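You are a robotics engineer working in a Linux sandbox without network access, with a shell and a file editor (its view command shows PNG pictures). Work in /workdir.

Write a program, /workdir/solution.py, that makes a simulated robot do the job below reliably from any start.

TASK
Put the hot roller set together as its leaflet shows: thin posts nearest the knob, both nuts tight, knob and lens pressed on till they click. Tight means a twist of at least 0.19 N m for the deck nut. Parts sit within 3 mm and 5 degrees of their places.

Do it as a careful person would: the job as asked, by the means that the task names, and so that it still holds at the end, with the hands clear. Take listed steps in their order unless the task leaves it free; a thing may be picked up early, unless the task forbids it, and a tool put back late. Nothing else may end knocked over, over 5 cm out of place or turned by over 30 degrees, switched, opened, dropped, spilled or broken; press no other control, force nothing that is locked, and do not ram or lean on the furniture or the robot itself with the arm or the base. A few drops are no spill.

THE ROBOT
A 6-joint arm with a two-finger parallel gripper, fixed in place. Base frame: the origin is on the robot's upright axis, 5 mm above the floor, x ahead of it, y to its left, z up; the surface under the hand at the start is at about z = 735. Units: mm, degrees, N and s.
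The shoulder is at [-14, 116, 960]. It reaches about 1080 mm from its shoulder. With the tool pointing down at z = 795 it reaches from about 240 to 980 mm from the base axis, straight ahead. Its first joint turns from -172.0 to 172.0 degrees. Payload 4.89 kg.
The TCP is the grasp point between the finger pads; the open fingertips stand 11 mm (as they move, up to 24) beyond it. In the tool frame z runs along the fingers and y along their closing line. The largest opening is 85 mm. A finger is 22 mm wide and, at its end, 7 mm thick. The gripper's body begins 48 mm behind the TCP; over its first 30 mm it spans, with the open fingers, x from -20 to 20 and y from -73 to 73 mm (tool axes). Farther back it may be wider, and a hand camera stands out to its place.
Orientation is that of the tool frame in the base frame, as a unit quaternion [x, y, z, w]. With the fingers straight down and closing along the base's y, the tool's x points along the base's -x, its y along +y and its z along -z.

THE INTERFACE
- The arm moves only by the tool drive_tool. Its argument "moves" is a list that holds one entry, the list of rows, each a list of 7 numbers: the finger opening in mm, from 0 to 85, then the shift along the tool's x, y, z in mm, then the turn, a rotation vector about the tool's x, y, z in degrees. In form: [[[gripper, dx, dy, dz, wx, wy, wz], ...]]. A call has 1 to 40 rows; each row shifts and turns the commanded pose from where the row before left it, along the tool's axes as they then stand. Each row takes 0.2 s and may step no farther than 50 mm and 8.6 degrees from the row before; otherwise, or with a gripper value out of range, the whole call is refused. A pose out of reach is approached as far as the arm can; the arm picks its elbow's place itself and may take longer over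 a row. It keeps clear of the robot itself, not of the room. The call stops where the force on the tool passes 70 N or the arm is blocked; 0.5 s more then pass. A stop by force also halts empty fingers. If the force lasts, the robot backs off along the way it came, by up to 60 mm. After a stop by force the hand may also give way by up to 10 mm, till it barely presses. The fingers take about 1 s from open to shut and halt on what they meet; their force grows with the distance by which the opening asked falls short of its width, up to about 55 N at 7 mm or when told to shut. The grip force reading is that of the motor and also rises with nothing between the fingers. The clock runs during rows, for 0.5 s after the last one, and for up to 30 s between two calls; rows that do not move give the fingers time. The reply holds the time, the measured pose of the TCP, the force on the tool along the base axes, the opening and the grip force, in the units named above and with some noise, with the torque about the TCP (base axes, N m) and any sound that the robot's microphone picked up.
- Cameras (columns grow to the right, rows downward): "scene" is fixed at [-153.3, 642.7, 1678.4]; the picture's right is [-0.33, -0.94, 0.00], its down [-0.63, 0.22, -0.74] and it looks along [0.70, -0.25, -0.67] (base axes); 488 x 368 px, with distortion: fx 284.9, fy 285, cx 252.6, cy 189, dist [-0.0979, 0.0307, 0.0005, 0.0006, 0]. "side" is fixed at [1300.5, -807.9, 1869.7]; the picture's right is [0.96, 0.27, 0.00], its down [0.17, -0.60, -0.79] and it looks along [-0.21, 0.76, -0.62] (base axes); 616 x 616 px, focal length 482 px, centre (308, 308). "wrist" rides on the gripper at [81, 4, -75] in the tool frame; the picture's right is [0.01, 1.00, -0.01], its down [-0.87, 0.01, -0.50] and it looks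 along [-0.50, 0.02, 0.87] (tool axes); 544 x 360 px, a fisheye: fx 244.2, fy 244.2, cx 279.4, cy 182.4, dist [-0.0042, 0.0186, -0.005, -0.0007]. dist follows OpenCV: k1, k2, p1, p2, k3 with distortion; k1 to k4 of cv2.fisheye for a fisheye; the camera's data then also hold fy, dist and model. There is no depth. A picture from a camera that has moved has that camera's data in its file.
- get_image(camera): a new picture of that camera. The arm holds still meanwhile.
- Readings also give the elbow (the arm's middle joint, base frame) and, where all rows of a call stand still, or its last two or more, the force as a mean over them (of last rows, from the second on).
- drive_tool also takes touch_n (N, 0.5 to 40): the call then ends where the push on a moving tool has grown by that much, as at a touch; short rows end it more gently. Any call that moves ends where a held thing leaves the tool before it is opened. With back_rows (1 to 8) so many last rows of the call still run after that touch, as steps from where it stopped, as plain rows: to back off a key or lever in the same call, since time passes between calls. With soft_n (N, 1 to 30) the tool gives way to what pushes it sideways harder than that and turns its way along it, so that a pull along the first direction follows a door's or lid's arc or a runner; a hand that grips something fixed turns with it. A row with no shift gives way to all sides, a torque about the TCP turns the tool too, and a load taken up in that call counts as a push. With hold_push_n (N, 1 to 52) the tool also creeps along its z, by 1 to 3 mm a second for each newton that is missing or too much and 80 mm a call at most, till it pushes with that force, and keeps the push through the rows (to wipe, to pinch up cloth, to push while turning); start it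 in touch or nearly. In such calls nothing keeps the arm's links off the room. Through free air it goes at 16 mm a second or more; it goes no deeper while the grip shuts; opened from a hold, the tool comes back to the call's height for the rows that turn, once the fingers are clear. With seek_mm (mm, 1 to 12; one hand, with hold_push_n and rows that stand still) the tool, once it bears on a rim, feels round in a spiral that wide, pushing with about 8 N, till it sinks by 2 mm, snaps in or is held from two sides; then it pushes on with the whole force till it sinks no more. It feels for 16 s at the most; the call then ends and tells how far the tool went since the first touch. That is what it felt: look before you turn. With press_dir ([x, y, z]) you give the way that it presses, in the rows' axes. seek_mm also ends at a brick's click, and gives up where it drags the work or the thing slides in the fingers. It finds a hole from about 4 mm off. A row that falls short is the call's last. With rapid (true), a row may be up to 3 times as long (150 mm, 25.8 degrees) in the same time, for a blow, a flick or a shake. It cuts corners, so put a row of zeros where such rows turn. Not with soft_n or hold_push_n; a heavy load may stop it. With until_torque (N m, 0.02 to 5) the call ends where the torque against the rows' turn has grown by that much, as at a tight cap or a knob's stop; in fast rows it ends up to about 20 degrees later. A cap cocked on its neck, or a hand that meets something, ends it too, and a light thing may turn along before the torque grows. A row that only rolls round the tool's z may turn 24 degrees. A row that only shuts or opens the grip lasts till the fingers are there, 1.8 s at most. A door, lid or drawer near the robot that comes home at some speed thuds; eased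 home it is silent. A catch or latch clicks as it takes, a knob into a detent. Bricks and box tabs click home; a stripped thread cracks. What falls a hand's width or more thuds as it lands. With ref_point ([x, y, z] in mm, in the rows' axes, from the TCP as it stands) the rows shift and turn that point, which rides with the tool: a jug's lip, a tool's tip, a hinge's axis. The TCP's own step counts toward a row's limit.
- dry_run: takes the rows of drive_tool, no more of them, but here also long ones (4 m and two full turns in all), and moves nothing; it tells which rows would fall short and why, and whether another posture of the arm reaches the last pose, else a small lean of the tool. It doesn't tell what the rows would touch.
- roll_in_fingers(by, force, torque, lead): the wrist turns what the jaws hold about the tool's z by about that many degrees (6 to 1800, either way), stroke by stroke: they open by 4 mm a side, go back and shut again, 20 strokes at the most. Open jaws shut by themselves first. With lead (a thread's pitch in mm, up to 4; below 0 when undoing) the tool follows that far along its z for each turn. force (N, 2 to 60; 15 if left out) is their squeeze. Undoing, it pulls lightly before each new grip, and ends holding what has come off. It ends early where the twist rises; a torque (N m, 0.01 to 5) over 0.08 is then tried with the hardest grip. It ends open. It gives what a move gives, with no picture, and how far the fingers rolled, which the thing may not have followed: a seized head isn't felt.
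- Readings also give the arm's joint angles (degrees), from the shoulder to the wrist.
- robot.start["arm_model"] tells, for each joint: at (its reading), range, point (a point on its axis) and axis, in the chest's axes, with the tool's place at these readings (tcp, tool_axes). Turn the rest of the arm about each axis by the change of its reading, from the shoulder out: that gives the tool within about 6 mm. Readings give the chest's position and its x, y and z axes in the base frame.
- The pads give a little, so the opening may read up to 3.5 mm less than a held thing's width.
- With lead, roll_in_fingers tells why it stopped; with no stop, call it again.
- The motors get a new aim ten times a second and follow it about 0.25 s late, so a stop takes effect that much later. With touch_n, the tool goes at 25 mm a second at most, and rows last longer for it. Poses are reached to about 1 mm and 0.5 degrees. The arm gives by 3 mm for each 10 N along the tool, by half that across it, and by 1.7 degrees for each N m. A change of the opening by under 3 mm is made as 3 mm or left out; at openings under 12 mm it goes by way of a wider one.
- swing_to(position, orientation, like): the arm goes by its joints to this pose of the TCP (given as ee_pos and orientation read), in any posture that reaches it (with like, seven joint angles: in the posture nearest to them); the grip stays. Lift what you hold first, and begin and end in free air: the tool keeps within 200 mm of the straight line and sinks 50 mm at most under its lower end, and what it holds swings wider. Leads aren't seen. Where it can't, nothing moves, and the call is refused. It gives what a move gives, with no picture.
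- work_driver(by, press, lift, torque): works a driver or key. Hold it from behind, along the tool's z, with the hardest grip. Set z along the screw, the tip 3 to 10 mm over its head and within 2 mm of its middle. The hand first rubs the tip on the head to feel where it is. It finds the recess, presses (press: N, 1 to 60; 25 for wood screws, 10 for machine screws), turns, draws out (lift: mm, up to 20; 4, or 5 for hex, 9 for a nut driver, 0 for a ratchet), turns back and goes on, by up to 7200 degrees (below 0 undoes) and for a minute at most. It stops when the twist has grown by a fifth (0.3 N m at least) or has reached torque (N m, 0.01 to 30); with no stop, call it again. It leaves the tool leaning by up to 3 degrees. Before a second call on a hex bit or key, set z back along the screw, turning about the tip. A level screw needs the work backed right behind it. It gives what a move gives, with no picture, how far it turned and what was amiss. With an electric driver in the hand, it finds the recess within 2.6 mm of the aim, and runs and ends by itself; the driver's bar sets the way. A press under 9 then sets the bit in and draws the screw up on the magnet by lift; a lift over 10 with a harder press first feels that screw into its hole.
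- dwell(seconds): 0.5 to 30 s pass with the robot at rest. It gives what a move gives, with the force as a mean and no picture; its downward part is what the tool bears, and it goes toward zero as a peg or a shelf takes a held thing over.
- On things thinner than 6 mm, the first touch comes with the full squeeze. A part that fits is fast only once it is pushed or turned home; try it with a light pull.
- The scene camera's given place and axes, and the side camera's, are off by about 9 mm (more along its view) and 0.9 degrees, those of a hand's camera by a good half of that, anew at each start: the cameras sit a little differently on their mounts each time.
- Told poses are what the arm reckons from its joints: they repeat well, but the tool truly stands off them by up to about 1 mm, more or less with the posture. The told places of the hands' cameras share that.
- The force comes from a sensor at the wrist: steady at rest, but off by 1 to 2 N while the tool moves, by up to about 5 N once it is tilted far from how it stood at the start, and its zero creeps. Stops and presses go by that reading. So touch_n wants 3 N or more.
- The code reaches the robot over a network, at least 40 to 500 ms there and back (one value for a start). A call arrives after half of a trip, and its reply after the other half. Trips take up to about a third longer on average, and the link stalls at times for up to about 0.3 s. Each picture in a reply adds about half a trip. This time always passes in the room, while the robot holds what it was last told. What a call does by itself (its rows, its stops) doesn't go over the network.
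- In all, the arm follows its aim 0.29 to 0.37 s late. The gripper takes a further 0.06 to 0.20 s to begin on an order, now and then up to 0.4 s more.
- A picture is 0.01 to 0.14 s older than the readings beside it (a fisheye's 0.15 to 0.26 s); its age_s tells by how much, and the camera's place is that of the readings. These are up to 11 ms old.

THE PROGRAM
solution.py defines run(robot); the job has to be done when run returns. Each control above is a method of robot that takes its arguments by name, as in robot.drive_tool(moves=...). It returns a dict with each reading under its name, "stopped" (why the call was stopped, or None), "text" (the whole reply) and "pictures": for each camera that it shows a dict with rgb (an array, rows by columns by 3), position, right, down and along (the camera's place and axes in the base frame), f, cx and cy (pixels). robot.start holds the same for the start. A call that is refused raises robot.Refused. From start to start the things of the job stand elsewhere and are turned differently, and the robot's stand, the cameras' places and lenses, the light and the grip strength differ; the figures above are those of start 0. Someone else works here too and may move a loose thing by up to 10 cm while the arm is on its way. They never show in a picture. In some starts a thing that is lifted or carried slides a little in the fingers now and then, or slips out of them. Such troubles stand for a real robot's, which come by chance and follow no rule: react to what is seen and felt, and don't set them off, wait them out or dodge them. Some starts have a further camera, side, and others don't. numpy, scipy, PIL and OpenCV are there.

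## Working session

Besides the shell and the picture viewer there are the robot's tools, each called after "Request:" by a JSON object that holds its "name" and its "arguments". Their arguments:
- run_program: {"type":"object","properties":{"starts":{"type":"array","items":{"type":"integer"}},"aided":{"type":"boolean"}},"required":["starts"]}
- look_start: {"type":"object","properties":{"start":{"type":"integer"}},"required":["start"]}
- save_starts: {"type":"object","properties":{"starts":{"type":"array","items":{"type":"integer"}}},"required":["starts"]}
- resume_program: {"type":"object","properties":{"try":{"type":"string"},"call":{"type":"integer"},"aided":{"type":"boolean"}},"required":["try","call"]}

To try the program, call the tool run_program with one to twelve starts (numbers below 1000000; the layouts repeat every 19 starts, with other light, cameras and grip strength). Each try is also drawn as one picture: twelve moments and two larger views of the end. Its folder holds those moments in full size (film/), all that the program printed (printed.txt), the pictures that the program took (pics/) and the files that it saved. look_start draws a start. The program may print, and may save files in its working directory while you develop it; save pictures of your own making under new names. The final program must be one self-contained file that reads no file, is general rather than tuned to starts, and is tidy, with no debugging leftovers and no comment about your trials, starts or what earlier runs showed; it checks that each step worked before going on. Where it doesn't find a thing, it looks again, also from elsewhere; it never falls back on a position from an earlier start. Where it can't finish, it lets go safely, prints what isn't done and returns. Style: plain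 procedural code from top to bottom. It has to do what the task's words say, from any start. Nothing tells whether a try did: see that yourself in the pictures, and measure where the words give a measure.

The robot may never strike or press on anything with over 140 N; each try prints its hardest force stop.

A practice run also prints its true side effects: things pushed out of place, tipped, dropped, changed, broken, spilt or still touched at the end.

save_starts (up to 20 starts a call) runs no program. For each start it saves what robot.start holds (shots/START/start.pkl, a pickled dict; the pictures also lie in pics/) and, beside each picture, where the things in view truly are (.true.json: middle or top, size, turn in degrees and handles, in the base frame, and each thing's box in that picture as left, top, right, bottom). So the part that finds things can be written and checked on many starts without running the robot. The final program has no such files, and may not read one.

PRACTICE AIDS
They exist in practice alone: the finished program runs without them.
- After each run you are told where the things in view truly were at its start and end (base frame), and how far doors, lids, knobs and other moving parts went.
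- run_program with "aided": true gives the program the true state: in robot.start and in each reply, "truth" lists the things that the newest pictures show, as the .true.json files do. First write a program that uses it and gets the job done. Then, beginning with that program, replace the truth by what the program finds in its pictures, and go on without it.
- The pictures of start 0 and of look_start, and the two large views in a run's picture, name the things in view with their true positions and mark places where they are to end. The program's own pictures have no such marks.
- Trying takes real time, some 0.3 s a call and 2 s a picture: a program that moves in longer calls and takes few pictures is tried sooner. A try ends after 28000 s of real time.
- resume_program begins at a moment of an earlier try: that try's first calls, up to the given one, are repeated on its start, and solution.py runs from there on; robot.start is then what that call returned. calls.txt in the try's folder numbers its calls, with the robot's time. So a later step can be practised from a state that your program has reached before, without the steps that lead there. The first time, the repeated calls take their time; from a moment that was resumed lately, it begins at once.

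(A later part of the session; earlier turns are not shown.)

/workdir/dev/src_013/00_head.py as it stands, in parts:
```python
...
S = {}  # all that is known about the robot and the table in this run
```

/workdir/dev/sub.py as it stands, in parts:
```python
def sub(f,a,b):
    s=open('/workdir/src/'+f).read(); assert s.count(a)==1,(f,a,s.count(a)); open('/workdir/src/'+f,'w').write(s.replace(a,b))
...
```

```bash
cd /workdir && cat src/50_handle*
```

```text
# ------------------------------------------------------- picking and placing

def holds(kind):
    """Where a part may be held: (x, y, height of the fingertips, least height, width, cost)."""
    if kind == "deck":
        return ([(x, 0, 7, 5.5, 56, 0) for x in (-27, 27)]
                + [(x, y, 7, 5.5, 56 if y == 0 else 4, 6 + abs(x) / 10 + abs(y) / 10)
                   for x in (-64, -27, 27, 64) for y in (-26, 0, 26) if (abs(x), y) != (27, 0)])
    if kind in HEATERS:
        return [(x, 0, 32, 15, 2 * HEATERS[kind], abs(x) / 3) for x in ROW]
    if kind in ROLLERS:
        return [(0, 0, 32, 0, 2 * ROLLERS[kind][0], 0)]
    return [{"nut": (0, 0, 4, 2, 27, 0), "lens": (0, 0, 3, 2, 15.6, 0), "knob": (0, 0, 3.5, 2, 25.6, 0),
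             "lid": (0, 0, 72, 68, 28.4, 0)}[kind]]


def grips(kind, tilted):
    """Ways to hold a part, as (tool pose in the part's frame, width, cost)."""
    scale, top, found = S["scale"], 2 * middle(kind, np.eye(4))[2], []
    leans = (0, 8, 16, 24, 35, 45) + (55, 70, 90, 110, 125, 135, 145, 180) * tilted
    rise = 12 if kind in HEATERS or kind in ROLLERS else 0
    for x, y, height, least, width, cost in holds(kind):
        width *= scale
        for lean in {side * lean for lean in leans for side in (-1, 1)}:
            along, across, _ = np.abs(heading(lean))
            reach = np.sign(lean) * min(8 * across, (10 if kind in HEATERS else width / 2) - 2 - 11 * along)
            level = max(height * scale + rise * across, least * scale + 11 * across)
            if kind in SMALL and tilted:
                level = top / 2 if abs(lean) == 90 else level if abs(lean) < 90 else top - 2 - 11 * across
                level -= 3 * (kind == "lens" and abs(lean) < 90 and across > 0.5)
            for yaw in range(0, 360, 180 if kind == "deck" else 15):
                axes = hand_axes(yaw, lean)
                tip = np.array([x * scale, y * scale, level]) + heading(yaw) * reach * (tilted and across > 0.5)
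                askew = 4 * abs(heading(yaw)[0]) if kind in HEATERS else 0.0
                found.append((pose(tip - axes[:, 2] * tip_depth(width), axes), width, cost + askew))
        if is_round(kind) and tilted:
            for yaw in (90, -90):
                axes = turn((0, 1, 0), -90) @ hand_axes(yaw)
                found.append((pose((5 - tip_depth(top), 0, top / 2), axes), top, 15))
    found = [(tool, width, cost) for tool, width, cost in found for balls in [hand_balls(width + 6)]
             if (solid_distance(kind, np.eye(4), apply(tool, balls[:, :3])) > balls[:, 3]).all()]
    return found + [(end_for_end(kind) @ tool, width, cost) for tool, width, cost in found if kind in ROLLERS]


def seat_pose(seat):
    """A place in the case, given as (x, y, z) at nominal size and perhaps a yaw, in the base frame."""
    return S["case"] @ flat_pose(*np.array(seat[:3]) * S["scale"], *seat[3:])


def approach_cost(part, tools, places, opening):
    """How awkward it is to come to these tool poses and leave them; infinite where it can't be done."""
    balls, edge = hand_balls(opening), hull(part["kind"])
    leans = np.degrees(np.arccos(np.clip(-tools[:, 2, 2], -1, 1)))
    roll = np.abs(solve_arm(tools)[0][:, 5])
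    lowest = np.array([apply(tool, fingertips(opening - 6))[:, 2].min() for tool in tools])
    cost = np.full(len(tools), np.inf)
    for i in np.flatnonzero(reachable(tools) & (leans < 58) & (roll < 166) & (lowest > S["table"] + 1)):
        carried = np.c_[apply(sized(inv(tools[i]) @ places[i]), edge), np.ones(len(edge))]
        ends = np.array([aloft(tools[i], carried), hover(tools[i])])
        if reachable(ends).all():
            way = [tools[i]] + [tools[i] + t * (end - tools[i]) for end in ends for t in (0.08, 0.2, 0.4, 0.7, 1)]
            room = clearance(np.array(way), balls, [part]).min()
            if room > 0.5:
                cost[i] = 40 / (min(room, 14) + 1) + roll[i] / 90 + leans[i] / 6 + 1.5 * (leans[i] > 4)
    return cost


def ways_to_pick(part):
    """The grips that the arm can reach, best first, as (cost, tool pose in the part's frame, width, opening).

    Where it is cramped, the fingers open less and stand a little aside.
    """
    T = part["pose"]
    found = [(T @ tool, width, cost) for tool, width, cost in grips(part["kind"], bool(tilt_of(T) > 30))]
    level = min(abs(tool[2, 1]) for tool, _, _ in found) + 0.15
    ways = []
    for tool, width, cost in found:
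        if abs(tool[2, 1]) < level and tool[2, 2] < -0.5:
            lift = np.clip(S["table"] + 1.8 - apply(tool, fingertips(width))[:, 2].min(), 0, 3)
            for spare, aside, extra in ((13, 0, 0), (6, 0, 7), (6, 5, 12), (6, -5, 12)):
                near = shifted(tool, lift * UP + aside * unit(np.cross(tool[:3, 1], UP)))
                total = cost + extra + approach_cost(part, near[None], [T], width + spare)[0]
                if total < np.inf:
                    ways.append((total, inv(T) @ near, width, width + spare))
                    break
    return sorted(ways, key=lambda way: way[0])


def right_way_up(kind, in_hand):
    """A roller's ends are alike: the one nearer to the hand counts as its top."""
    return in_hand @ end_for_end(kind) if kind in ROLLERS and in_hand[2, 2] > 0.1 else in_hand


def best_turn(part, in_hand, width, seat):
    """The seat with the yaw that suits a grip best, and its cost."""
    kind = part["kind"]
    yaws = np.arange(0, 360, 15 if is_round(kind) else {"deck": 360, "lid": 90}.get(kind, 180))
    places = np.array([seat_pose((*seat[:3], yaw)) for yaw in yaws])
    costs = approach_cost(part, places @ inv(in_hand), places, width + RELEASE)
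    return (*seat[:3], yaws[costs.argmin()]), costs.min()


def direct_way(part, ways, seat):
    """The best grip that takes a part straight to its seat, or None."""
    kind, best = part["kind"], (np.inf, None)
    for way in ways:
        cost, tool, width, _ = way
        in_hand = right_way_up(kind, inv(tool))
        off_middle = np.linalg.norm(apply(tool, (0, 0, tip_depth(width)))[:2])
        if cost + 2.6 < best[0] and 180 - tilt_of(in_hand) < (17 if kind == "deck" else 25) and off_middle < 33:
            best = min(best, (cost + best_turn(part, in_hand, width, seat)[1], way), key=lambda entry: entry[0])
    log("plan", kind, len(ways), best[0], best[1] and (180 - tilt_of(best[1][1]), best[1][3] - best[1][2]))  #D
    return best[1]


def free_spots(part):
    """Roomy places on the table near a part, within easy reach."""
    grid = floor_grid(S["shoulder"], 860, 20)
    radius = np.linalg.norm((grid - S["shoulder"])[..., :2], axis=-1)
    room = np.minimum(room_at(grid + 3 * UP, [part]), table_margin(grid))
    score = (200 + np.minimum(room, 110 if is_round(part["kind"]) else 150) - np.maximum(abs(radius - 600) - 150, 0) / 2
             - np.linalg.norm((grid - part["pose"][:3, 3])[..., :2], axis=-1) / 12)
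    return [grid[at] for at in peaks(score * (room > 35) * (radius > 330) * (radius < 860), 3, 0, 6)]


def rest_leans(kind, in_hand):
    """Leans of the hand at which the held part could rest on the table, with its tilt then."""
    found = []
    for quarter in (0, 90, 180, 270):
        lean = wrap(np.degrees(np.arctan2(in_hand[0, 2], in_hand[2, 2])) + quarter) if abs(in_hand[1, 2]) < 0.7 else 0
        tilt = round(tilt_of(pose(axes=hand_axes(0, lean)) @ in_hand) / 90) * 90
        for short in (0,) if abs(lean) < 30 else (0, 7, 20) if kind in SMALL else (0, 7):
            if abs(lean) - short < 58 and (tilt == 0 or kind not in ("deck", "lid")):
                found.append((tilt + short, lean - np.copysign(short, lean)))
    return sorted(set(found))


def best_rest(part, in_hand, width, lean, spots):
    """The best tool pose that sets the held part on the table with the hand at this lean, or None.

    A part on its side is laid across the arm, as it can then be stood up from either end.
    """
    kind = part["kind"]
    edge = part_balls(kind, in_hand)[:, :3]
    best = (np.inf, None)
    for rank, spot in enumerate(spots):
        for yaw in range(0, 360, 20):
            tool = pose(axes=hand_axes(yaw, lean))
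            lowest = min(apply(tool, edge)[:, 2].min() - 0.4, apply(tool, fingertips(width))[:, 2].min() - 1.8)
            tool = shifted(tool, spot - (*middle(kind, tool @ in_hand)[:2], lowest))
            feet = apply(tool, edge) * (1, 1, 0) + UP * (S["table"] + 3)
            room = np.minimum(room_at(feet, [part]), table_margin(feet) + 15).min()
            if room > 18 and rank < best[0]:
                end_on = abs((tool @ in_hand)[:3, 2] @ unit((spot - S["shoulder"]) * (1, 1, 0)))
                cost = approach_cost(part, tool[None], [tool @ in_hand], width + RELEASE)[0]
                best = min(best, (cost + rank + 200 / room + 8 * end_on, tool), key=lambda entry: entry[0])
    return best[1]


def way_round(part, ways):
    """The grip that sets a part down nearest to upright on a free spot, or None."""
    spots, tried = free_spots(part), set()
    options = [(way[0] + tilt / 2, lean, in_hand, way) for way in ways
               for in_hand in [right_way_up(part["kind"], inv(way[1]))] for tilt, lean in rest_leans(part["kind"], in_hand)]
    for cost, lean, in_hand, way in sorted(options, key=lambda option: option[0]):
        if round(lean) not in tried and best_rest(part, in_hand, way[2], lean, spots) is not None:
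            log("way round", part["kind"], cost, "pick lean", 180 - tilt_of(part["pose"] @ way[1]), "put lean", lean, way[2:])  #D
            return way
        tried.add(round(lean))
    return None


def measure_held(pic):
    """Measures how the part sits in the fingers, where it may have slid or swung; tells how sure that is.

    One picture hardly shows a slide along the line of sight, so it takes strong evidence to believe in one.
    """
    part, tool = S["held"], pic["tool"]
    kind, before = part["kind"], tool @ S["in_hand"]
    pads = tool @ pose((0, 0, tip_depth(S["width"]) - 8))
    sight = unit(apply(inv(pads), camera_pose(pic)[:3, 3]))
    doubt = lambda x: min(abs(x[:3] @ sight) / 25 + (np.linalg.norm(x[:3]) + abs(x[4])) / 100, 0.3)
    starts = []
    for swing in np.arange(-20, 21, 4 if is_round(kind) else 2):
        slides = np.array([(x, 0, z, 0, swing, 0) for z in range(-8, 13) for x in range(-8, 9)])
        slid = [pads @ twist(x) @ inv(pads) @ before for x in slides]
        score = edge_match(kind, slid, [pic]) - [doubt(x) for x in slides]
        starts.append((score.max(), slid[score.argmax()]))
    starts = [before] + [T for _, T in sorted(starts, key=lambda start: -start[0])[:3]]
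    results = [assess(kind, T, [pic], (1.5, 0.7, 1.5, 0.3, 2, 2), about=pads) for T in starts]
    results.append(assess(kind, before, [pic], (0.7, 0.7, 0.2, 0.3, 0.4, 1), about=pads))
    T, sure = max(results, key=lambda result: result[1] - doubt(untwist(inv(pads) @ result[0] @ inv(before) @ pads)))
    log("held", kind, round(sure, 2), untwist(inv(pads) @ T @ inv(before) @ pads), "tilt", round(tilt_of(T), 2), off(kind, T), round(results[-1][1], 2))  #D
    if sure > 0.25:
        S["in_hand"] = inv(tool) @ T
    part["pose"] = tool @ S["in_hand"]
    return sure


def pick(part, way):
    """Looks whether the part is still there, grips it and lifts it."""
    kind, (_, tool, width, opening) = part["kind"], way
    S["grip"] = 85.0
    go(hover(part["pose"] @ tool))
    if not relocate(part, [look()]):
        forget(part)
        raise RuntimeError(f"the {kind} is not where it was")
    S["grip"], goal = opening, part["pose"] @ tool
    move(goal @ pose((0, 0, -45)))
    feel(goal, 6)
    if np.linalg.norm(S["tool"][:3, 3] - goal[:3, 3]) > 4:
        raise RuntimeError(f"the fingers met something at the {kind}")
    set_grip(0)
    log("gripped", S["opening"], width, untwist(inv(goal) @ S["tool"]))  #D
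    if not max(width - 3.7, 0.8) < S["opening"] < width + 2.5:
        forget(part)
        raise RuntimeError(f"the fingers missed the {kind}")
    S.update(held=part, width=width, in_hand=right_way_up(kind, inv(S["tool"]) @ part["pose"]), taken_at=S["tool"])
    move(aloft(shifted(S["tool"], 10 * UP), moving_balls()[0]), 0.6)
    if measure_held(look()) < 0.25:
        raise RuntimeError(f"the {kind} sits badly in the fingers")


def let_go():
    """Opens the fingers a little and draws the hand back."""
    S["held"] = None
    set_grip(S["opening"] + RELEASE)
    move(hover(S["tool"]), 0.6)


def settled(kind, T):
    """The pose in which a part comes to rest on the table when it is let go just over it."""
    lowest = min(apply(sized(T), hull(kind)), key=lambda point: point[2])
    T = pose(lowest, turn(np.cross(T[:3, 2], UP), wrap(tilt_of(T), 90))) @ shifted(T, -lowest)
    T = shifted(T, UP * (S["table"] - apply(sized(T), hull(kind))[:, 2].min()))
    return unspun(T) if is_round(kind) else T


def lower(goal):
    """Lowers the held part onto the table and lets go of it."""
    part = S["held"]
    go(aloft(goal, moving_balls()[0]))
    move(shifted(goal, 25 * UP), 0.6)
    feel(goal, 4)
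    log("lowered", part["kind"], S["tool"][2, 3] - goal[2, 3], "tilt", tilt_of(S["tool"] @ S["in_hand"]))  #D
    part["pose"] = settled(part["kind"], S["tool"] @ S["in_hand"])
    let_go()


def put_down():
    """Sets the held part on a free spot, as near to upright as the grip allows; else where it was taken."""
    part = S["held"]
    spots = free_spots(part)
    for _, lean in rest_leans(part["kind"], S["in_hand"]):
        goal = best_rest(part, S["in_hand"], S["width"], lean, spots)
        if goal is not None and route(aloft(goal, moving_balls()[0])) is not None:
            return lower(goal)
    return lower(S["taken_at"])


def make_room(part):
    """Sets aside a loose part that stands in the way of another; tells whether there was one."""
    near = [other for other in S["parts"] if other is not part and other["seat"] is None
            and solid_distance(other["kind"], other["pose"], middle(part["kind"], part["pose"])) < 90]
    for other in sorted(near, key=lambda other: gap(other["pose"], part["pose"])):
        way = way_round(other, ways_to_pick(other))
        if way is not None:
            pick(other, way)
            put_down()
            return True
    return False
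```

```bash
cd /workdir && cat src/60_steps* src/90_run*; cat dev/build.py dev/drop.py dev/debug.py
```

```text
# ------------------------------------------------------ the steps of the job

def over(seat, height):
    """The tool pose that holds the part that high over its seat."""
    return shifted(seat_pose(seat), UP * height) @ inv(S["in_hand"])


def standoff(seat):
    """How high the held part is over its seat."""
    return (inv(seat_pose(seat)) @ S["tool"] @ S["in_hand"])[2, 3]


def push(force, rows=4, **options):
    """Presses straight down with a force, then eases off again."""
    down = [round(float(v), 3) for v in -UP @ S["tool"][:3, :3]]
    if down[2] < 0.995:
        options["press_dir"] = down
    if not drive([S["tool"]] * rows, hold_push_n=force, **options)["stopped"]:
        drive([shifted(S["tool"], UP * GIVE * max(0.0, S["force"][2] - 1))])


def aim(seat, height):
    """Brings the held part over its seat, and there measures both the part and the case in one picture."""
    go(over(seat, height))
    pic = look()
    measure_held(pic)
    measure_case([pic])
    if gap(S["tool"], pic["tool"]) > 5:
        go(aloft(over(seat, height), moving_balls()[0]))


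def sink(seat, rest, slack):
    """Lowers the held part till it bears. If that is on a rim, it is nudged, and then feels for the way in."""
    S["clicked"] = False
    for _ in range(3):
        move(over(seat, rest - slack - 2), 0.08, touch_n=4)
        touched = standoff(seat)
        log("touch", touched - rest)  #D
        if touched < rest + slack - 0.5 or S["clicked"]:
            return
        push(7)
        log("pushed", standoff(seat) - rest)  #D
        if standoff(seat) < rest + 1.5 or S["clicked"]:
            return
        if standoff(seat) > touched - 0.7:
            break
    if standoff(seat) > rest + slack:
        push(8, seek_mm=3)
        log("sought", standoff(seat) - rest)  #D


def set_in(seat, entry, rest):
    """Lowers the held part by touch from the height of its entry to where it should come to rest."""
    part = S["held"]
    kind, entry, rest = part["kind"], entry * S["scale"], rest * S["scale"]
    slack = SLACK[kind]
    seat, cost = best_turn(part, S["in_hand"], S["width"], seat)
    if cost == np.inf:
        raise RuntimeError(f"this grip doesn't take the {kind} to its place")
    aim(seat, max(entry + 22, (TRAVEL_HEIGHT + 1 - seat[2]) * S["scale"]))
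    for tries_left in (2, 1, 0):
        aim(seat, entry + 12)
        if approach_cost(part, over(seat, rest)[None], [seat_pose(seat)], S["width"])[0] == np.inf:
            break
        go(over(seat, entry + 3))
        sink(seat, rest, slack)
        proud = standoff(seat) - rest
        slides_home = kind in ROLLERS and 0 < proud < (7 if tries_left else 30)
        if -slack - 1.3 < proud < slack or slides_home or kind in CAPS and S["clicked"]:
            part["pose"] = shifted(seat_pose(seat), UP * rest)
            S["chances"][seat[:3]] = 2
            return let_go()
        move(shifted(S["tool"], UP * (entry + 8 - standoff(seat))), 0.4)
        if proud < 0:
            break
    raise RuntimeError(f"the {kind} did not go into its place")


def inspect(part, seat, highest):
    """Checks that a part sits at its seat, and no higher than it may; in doubt it looks from more sides."""
    kind = part["kind"]
    turned = flat_pose(0, 0, 0, yaw_of(part["pose"]) - yaw_of(S["case"]))
    set_grip(85)
    pics = [look()]
    for again in (False, True):
        if again:
            pics += look_round(middle(kind, seat_pose(seat)), 200 if is_round(kind) else 260)
        measure_case(pics)
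        screens = screens_for(part, part["pose"])
        starts = [shifted(seat_pose(seat), UP * height) @ turned for height in (0, 3, 6, 9)]
        T, sure = max((assess(kind, T, pics, (0.7, 0.7, 3, 2, 2, 2), screens) for T in starts), key=lambda r: r[1])
        offset = (inv(seat_pose(seat)) @ T)[:3, 3]
        askew = 0 if is_round(kind) else abs(wrap(yaw_of(T) - yaw_of(S["case"]), 90))
        log("INSPECT", kind, round(sure, 2), offset, round(tilt_of(T), 1), off(kind, T), "AGAIN" * again)  #D
        if sure > 0.3 and np.hypot(*offset[:2]) < 3 and offset[2] < highest and max(tilt_of(T), askew) < 4:
            part["pose"] = T
            return
    forget(part)
    raise RuntimeError(f"the {kind} doesn't sit in its place")


def spin(angle, step, **options):
    """Rolls the hand clockwise about its own axis, once the fingers have moved."""
    count = max(1, int(np.ceil(abs(angle) / step)))
    return drive([S["tool"] @ flat_pose(0, 0, 0, angle * i / count) for i in range(count + 1)], **options)


def tighten(part, seat):
    """Runs a nut down its stud stroke by stroke and tightens it."""
    width = holds("nut")[0][4] * S["scale"]
    around = lambda yaw: pose(seat_pose(seat)[:3, 3] + UP * (6 * S["scale"] + tip_depth(width)), hand_axes(yaw))
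    yaws = solve_arm(around(0))[0][5] + np.arange(-165, 166, 5)
    room = clearance(np.array([around(yaw) for yaw in yaws]), hand_balls(width + 6), [part])
    _, last, first = max((min(room[a:b + 1].min(), 2.5) * 45 + yaws[b] - yaws[a] - abs(a + b - len(yaws)) / 10, a, b)
                         for a in range(len(yaws)) for b in range(a + 6, min(a + 31, len(yaws))))
    begin, stroke = around(yaws[first]), yaws[first] - yaws[last]
    height, torque = part["pose"][2, 3] - seat_pose(seat)[2, 3], 0.0
    log("arc", stroke, room[last:first + 1].min(), height)  #D
    S["grip"] = width + 8
    go(hover(begin))
    move(shifted(begin, 22 * UP))
    if move(begin, touch_n=6)["stopped"]:
        raise RuntimeError("the fingers met something at the nut")
    for _ in range(int(3800 / stroke)):
        free = move(begin)["moment"][2]
        S["grip"] = width - 4
        stopped = spin(stroke, 14 if height > 1.8 else 7, until_torque=0.12)["stopped"]
        height -= THREAD_LEAD * stroke / 360
        if S["opening"] < width - 3.6:
            break
        torque = set_grip(0)["moment"][2] - free if stopped else 0.0
        for _ in range(12 if stopped else 0):
            if torque < TIGHT:
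                torque = drive([S["tool"] @ flat_pose(0, 0, 0, 2.5)] * 2)["moment"][2] - free
        if torque >= TIGHT:
            break
        S["grip"] = width + 6
        spin(solve_arm(begin)[0][5] - solve_arm(S["tool"])[0][5], 22)
    log("TIGHT", torque, height)  #D
    let_go()
    if torque < TIGHT:
        raise RuntimeError("the nut did not get tight")


def press_home(part, seat):
    """Presses on a cap with the shut fingers, harder each time, till it clicks."""
    top = seat_pose(seat)[:3, 3] + 2 * middle(part["kind"], np.eye(4))
    yaws = yaw_of(S["tool"]) + 180 + np.arange(0, 360, 15)
    tools = np.array([pose(top, hand_axes(yaw, lean)) @ pose((0, 0, -tip_depth(0))) for lean in (0, 8) for yaw in yaws])
    costs = approach_cost(part, tools, [part["pose"]] * len(tools), 0)
    goal = tools[(costs + np.abs(solve_arm(tools)[0][:, 5] - solve_arm(S["tool"])[0][5]) / 40).argmin()]
    if costs.min() == np.inf:
        raise RuntimeError(f"the fingers can't get at the {part['kind']}")
    set_grip(0)
    go(shifted(goal, 15 * UP))
    S["clicked"] = False
    move(shifted(goal, -2 * UP), 0.06, touch_n=4)
    for force in (20, 36, 52):
        if not S["clicked"]:
            push(force, 12)
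    if not S["clicked"]:
        drive([shifted(S["tool"], -UP * GIVE * force) for force in (*range(8, 65, 8), 64, 64, 64, 32, 0)])
    move(hover(goal))
    if not S["clicked"]:
        raise RuntimeError(f"the {part['kind']} did not click")
    S["snapped"].add(seat)


def at_seat(part, seat, rest):
    """Whether a part has been set in at a seat already, and is worth another look there."""
    local = inv(shifted(seat_pose(seat), UP * rest)) @ part["pose"]
    worth_it = S["chances"].get(seat, 0) > 0 or seat in S["snapped"]
    return worth_it and np.linalg.norm(local[:3, 3]) < 7 and tilt_of(local) < 15


def do_step(kind, seat, entry, rest):
    """Brings a step forward: finds its part, sets it upright within reach, or puts it in and fastens it."""
    loose = [part for part in S["parts"] if part["kind"] == kind and part["seat"] is None]
    if not loose:
        return search_table()
    part = min(loose, key=lambda part: gap(part["pose"], seat_pose(seat)) + 1000 * part.get("out of reach", 0))
    if at_seat(part, seat, rest):
        S["chances"][seat] -= 1
        look_round(middle(kind, part["pose"]), 220, 1)
    else:
        ways = ways_to_pick(part)
        direct = direct_way(part, ways, seat)
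        way = direct or way_round(part, ways)
        if way is None:
            part["out of reach"] = part.get("out of reach", 0) + 1
            if make_room(part):
                return None
            raise RuntimeError(f"the fingers can't get at the {kind}")
        pick(part, way)
        S["snapped"].discard(seat)
        if direct is None:
            return put_down()
        set_in(seat, entry, rest)
        if kind in CAPS and S["clicked"]:
            S["snapped"].add(seat)
    if kind == "nut":
        inspect(part, seat, entry)
        tighten(part, seat)
    elif kind in CAPS and seat not in S["snapped"]:
        inspect(part, seat, entry)
        press_home(part, seat)
    inspect(part, seat, entry if seat in S["snapped"] else 2.5)
    part["seat"] = seat


def open_steps():
    return [step for step in STEPS if not any(part["seat"] == step[1] and part["kind"] == step[0] for part in S["parts"])]


def free_hand():
    """Sets down what the hand holds and lifts it clear."""
    if S["held"] is not None:
        move(aloft(S["tool"], moving_balls()[0]), 0.4)
        put_down()
    else:
        set_grip(S["opening"] + RELEASE * (S["grip"] < S["opening"] - 2))
    if aloft(S["tool"], hand_balls(S["opening"]))[2, 3] > S["tool"][2, 3] + 5:
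        move(aloft(hover(S["tool"]), hand_balls(85)), 0.6)


def assemble():
    """Works through the leaflet's steps; after a mishap it frees the hand and looks at what has changed."""
    tries, mishap_at = {}, None
    while open_steps():
        step = open_steps()[0]
        tries[step] = tries.get(step, 0) + 1
        if tries[step] > TRIES:
            raise RuntimeError(f"gave up on the {step[0]}")
        try:
            if mishap_at is not None:
                free_hand()
                search_near(mishap_at)
                mishap_at = None
            do_step(*open_steps()[0])
        except (RuntimeError, S["robot"].Refused) as trouble:
            print(f"Looking again: {trouble}.")
            log("TROUBLE", trouble)  #D
            mishap_at = S["tool"][:3, 3]


def begin(robot):
    S.clear()
    S.update(robot=robot, mount_error=np.eye(4), scale=1.0, table=ROUGH_TABLE_Z, parts=[], held=None, grip=85.0,
             clicked=False, snapped=set(), chances={})
    note(robot.start)
    read_arm_model(robot.start["arm_model"])
    picture(robot.start["pictures"]["wrist"], True)


def run(robot):
    begin(robot)
    for stage in ((survey, assemble), (free_hand,)):
        try:
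            for action in stage:
                action()
        except (RuntimeError, robot.Refused) as trouble:
            print(f"Stopped: {trouble}.")
            log("STOPPED", trouble)  #D
    left = [step[0] for step in open_steps()]
    print("Not done: " + ", ".join(left) + "." if left else "The hot roller set is put together.")
    log("LEFT", left)  #D
"""build.py [final] [extra.py ...] [checkpoint.pkl]"""
import sys,glob,re,base64,zlib
a=sys.argv[1:]
s=''.join(open(f).read() for f in sorted(glob.glob('/workdir/src/*.py')))
if 'final' in a:
    s=''.join(l for l in s.splitlines(True) if not l.rstrip().endswith('#D'))
else:
    for f in a:
        if f.endswith('.py'): s+='\n\n'+open(f).read()
        if f.endswith('.pkl'): s+='\nRESUME=%r\n'%base64.b64encode(zlib.compress(open(f,'rb').read())).decode()
        if ':' in f:
            import pickle; run,n=f.split(':'); st=pickle.loads([c for c in pickle.load(open(f'/workdir/runs/{run}/calls.pkl','rb')) if c[0]==int(n)][0][4])
            st['clutter']=pickle.load(open(glob.glob(f'/workdir/runs/{run}/ck_*.pkl')[0],'rb'))[1]['clutter']
            s+='\nRESUME=%r\n'%base64.b64encode(zlib.compress(pickle.dumps((int(n),st)))).decode()
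    s+=open('/workdir/dev/debug.py').read()
compile(s,'solution.py','exec'); open('/workdir/solution.py','w').write(s); print(len(s.splitlines()),'lines')
DROP = dict(rng=None, done=set(), p=lambda kind: 1.0)
plain_set_in = set_in
def set_in(seat, entry, rest):
    kind = S['held']['kind']
    if DROP['rng'] is None: DROP['rng'] = np.random.default_rng(int(S['table'] * 1e6) % 100000)
    rng = DROP['rng']
    if (kind, seat) not in DROP['done'] and rng.random() < DROP['p'](kind):
        DROP['done'].add((kind, seat))
        st, cost = best_turn(S['held'], S['in_hand'], S['width'], seat)
        path = route(aloft(over(st, entry + 22), moving_balls()[0]))
        k = int(rng.integers(0, max(1, len(path) - 1))); path = (path + path[-1:] * 3)[:k + 3]
        rows = [[round(float(v), 4) for v in (0 if i < k else min(85, S['width'] + 25), *untwist(inv(A) @ B))] for i, (A, B) in enumerate(zip([S["tool"], *path], path))]
        log('FORCED DROP', kind, k)
        note(S['robot'].drive_tool(moves=[rows[:34] + [[0] * 7] * 5])); drive([S['tool']])
    DROP['done'].add((kind, seat))
    return plain_set_in(seat, entry, rest)


# ---- development only
import pickle, time, base64, types, traceback, zlib
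np.set_printoptions(suppress=True, precision=2, linewidth=220)
DBG = dict(n=0, truth={}, clock=0.0, out=open("log.txt", "w"), calls=[])
NAMES = {'roller case': 'case', 'roller deck': 'deck', 'roller lid': 'lid', 'deck nut': 'nut'}

def log(*a):
    print(f"[{DBG['n']} {DBG['clock']:.0f}s]", *[round(float(x), 3) if isinstance(x, (float, np.floating)) else x for x in a], file=DBG["out"], flush=True)

def keep_truth(r):
    if r.get("truth") is not None and r.get("pictures"):
        t = r["truth"]; t = t["things"] if isinstance(t, dict) else t
        DBG["truth"] = [dict(x, kind=NAMES.get(x['name'], x['name'].replace('hot ', '').replace('post ', ''))) for x in t]

def off(kind, T):
    top = max(s[6] for s in SOLIDS[kind]); c = apply(sized(T), (0, -22 if kind == "case" else 0, top / 2))
    ts = [t for t in DBG["truth"] if t["kind"] == kind and "centre" in t]
    if not ts: return ""
    t = min(ts, key=lambda t: np.linalg.norm(c - t["centre"]))
    return f"ERR{c - t['centre']}" + ("" if is_round(kind) else " %.1f" % wrap(yaw_of(T) - t["yaw"], {'deck': 360, 'case': 360, 'lid': 90}.get(kind, 180))) + f" truetilt {t['tilt']}"

class Spy:
    def __init__(self, robot): self.r = robot; self.start = robot.start; self.Refused = robot.Refused; keep_truth(robot.start)
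    def __getattr__(self, name):
        def call(**kw):
            DBG["n"] += 1
            r = getattr(self.r, name)(**kw); keep_truth(r); DBG["clock"] = r.get("clock", DBG["clock"])
            DBG["calls"].append((DBG["n"], name, kw, {k: v for k, v in r.items() if k != "pictures"}, state() if name == "get_image" else None))
            opts = {k: v for k, v in kw.items() if k not in ("moves", "camera")}
            extra = [l for l in r["text"].split("\n") if l.split(":")[0] not in ("clock", "ee_pos", "orientation", "contact_force", "moment", "opening", "grip_force", "joint angles", "elbow", "chest position", "chest axes", "mean force", "joints allow a turn about the tool's z of")]
            if name != "get_image" and (opts or r["stopped"] or "sound" in r["text"] or "heard" in r["text"]):
                log("   >", name, opts, "F", r.get("mean force", r.get("contact_force")), "M", r.get("moment"), "open", r.get("opening"), " | ".join(extra)[:420])
            return r
        return call

def state():
    return pickle.dumps({k: v for k, v in S.items() if k not in ("robot", "clutter", "pics")})

def checkpoint(tag):
    pickle.dump((DBG["n"], {k: v for k, v in S.items() if k not in ("robot", "pics")}), open(f"ck_{tag}.pkl", "wb")); log("CHECKPOINT", tag)

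real_run = run
def run(robot):
    spy = Spy(robot); t0 = time.process_time()
    try:
        if "RESUME" in globals():
            DBG["n"], st = pickle.loads(zlib.decompress(base64.b64decode(RESUME))); S.update(st, robot=spy); resumed()
        else:
            real_run(spy)
    except Exception:
        log(traceback.format_exc()); print(traceback.format_exc()[-600:])
    log("cpu", time.process_time() - t0)
    pickle.dump(DBG["calls"], open("calls.pkl", "wb"))
```

```bash
cd /workdir && python3 - <<'E'
import sys; sys.path.insert(0,'dev')
from sub import sub
sub('src/90_run.py','except (RuntimeError, S["robot"].Refused) as trouble:','except (RuntimeError, ValueError, S["robot"].Refused) as trouble:')
sub('src/90_run.py','except (RuntimeError, robot.Refused) as trouble:','except (RuntimeError, ValueError, robot.Refused) as trouble:')
E
cat dev/sub.py; python3 dev/build.py; cp -r src dev/src_015; cat dev/stats.py
```

```text
def sub(f,a,b):
    s=open('/workdir/src/'+f).read(); assert s.count(a)==1,(f,a,s.count(a)); open('/workdir/src/'+f,'w').write(s.replace(a,b))
def cut(f,name,new=''):
    """replaces a top-level function"""
    import re
    s=open('/workdir/src/'+f).read(); m=re.search(r'^def %s\(.*?(?=^\n\n(?:def |# -)|\Z)'%name,s,re.S|re.M); assert m,(f,name)
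    if new: s=s[:m.start()]+new.strip('\n')+'\n'+s[m.end():]
    else: s=s[:m.start()-2]+s[m.end():]
    open('/workdir/src/'+f,'w').write(s)
1949 lines
import sys,re,glob
for d in sorted(glob.glob(f'/workdir/runs/{sys.argv[1]}_start*'),key=lambda d:int(d.split('start')[1])):
    out=[];kind=''
    for l in open(d+'/log.txt'):
        w=l.split('] ',1)[-1].split()
        if not w: continue
        if w[0]=='plan':
            k=w[1][:3] if w[2] not in('roller','heater') else w[1][0]+w[2][0].upper()
            out.append('|'+k)
        elif w[0] in('touch','pushed','sought'): out.append(('' if w[0]=='touch' else w[0][0])+'%.1f'%float(w[1]))
        elif w[0]=='TIGHT': out.append('T%.2f'%float(w[1]))
        elif w[0]=='way': out.append('aside')
        elif w[0]=='FORCED': out.append('DROP')
        elif w[0]=='find_case': out.append('FC')
        elif w[0]=='TROUBLE': out.append('!'+'_'.join(w[-2:])+'@'+l.split()[0][1:])
        elif 'snap' in l: out.append('snap')
    print(d.split('/')[-1],' '.join(out)[:int(sys.argv[2]) if len(sys.argv)>2 else 900])Traceback (most recent call last):
  File "<stdin>", line 3, in <module>
  File "/workdir/dev/sub.py", line 2, in sub
    s=open('/workdir/src/'+f).read(); assert s.count(a)==1,(f,a,s.count(a)); open('/workdir/src/'+f,'w').write(s.replace(a,b))
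      ~~~~^^^^^^^^^^^^^^^^^^^
FileNotFoundError: [Errno 2] No such file or directory: '/workdir/src/src/90_run.py'
```

```bash
cd /workdir && python3 - <<'E'
import sys; sys.path.insert(0,'dev')
from sub import sub
sub('90_run.py','except (RuntimeError, S["robot"].Refused) as trouble:','except (RuntimeError, ValueError, S["robot"].Refused) as trouble:')
sub('90_run.py','except (RuntimeError, robot.Refused) as trouble:','except (RuntimeError, ValueError, robot.Refused) as trouble:')
E
python3 dev/build.py; rm -r dev/src_015; cp -r src dev/src_015
```

```text
1949 lines
```

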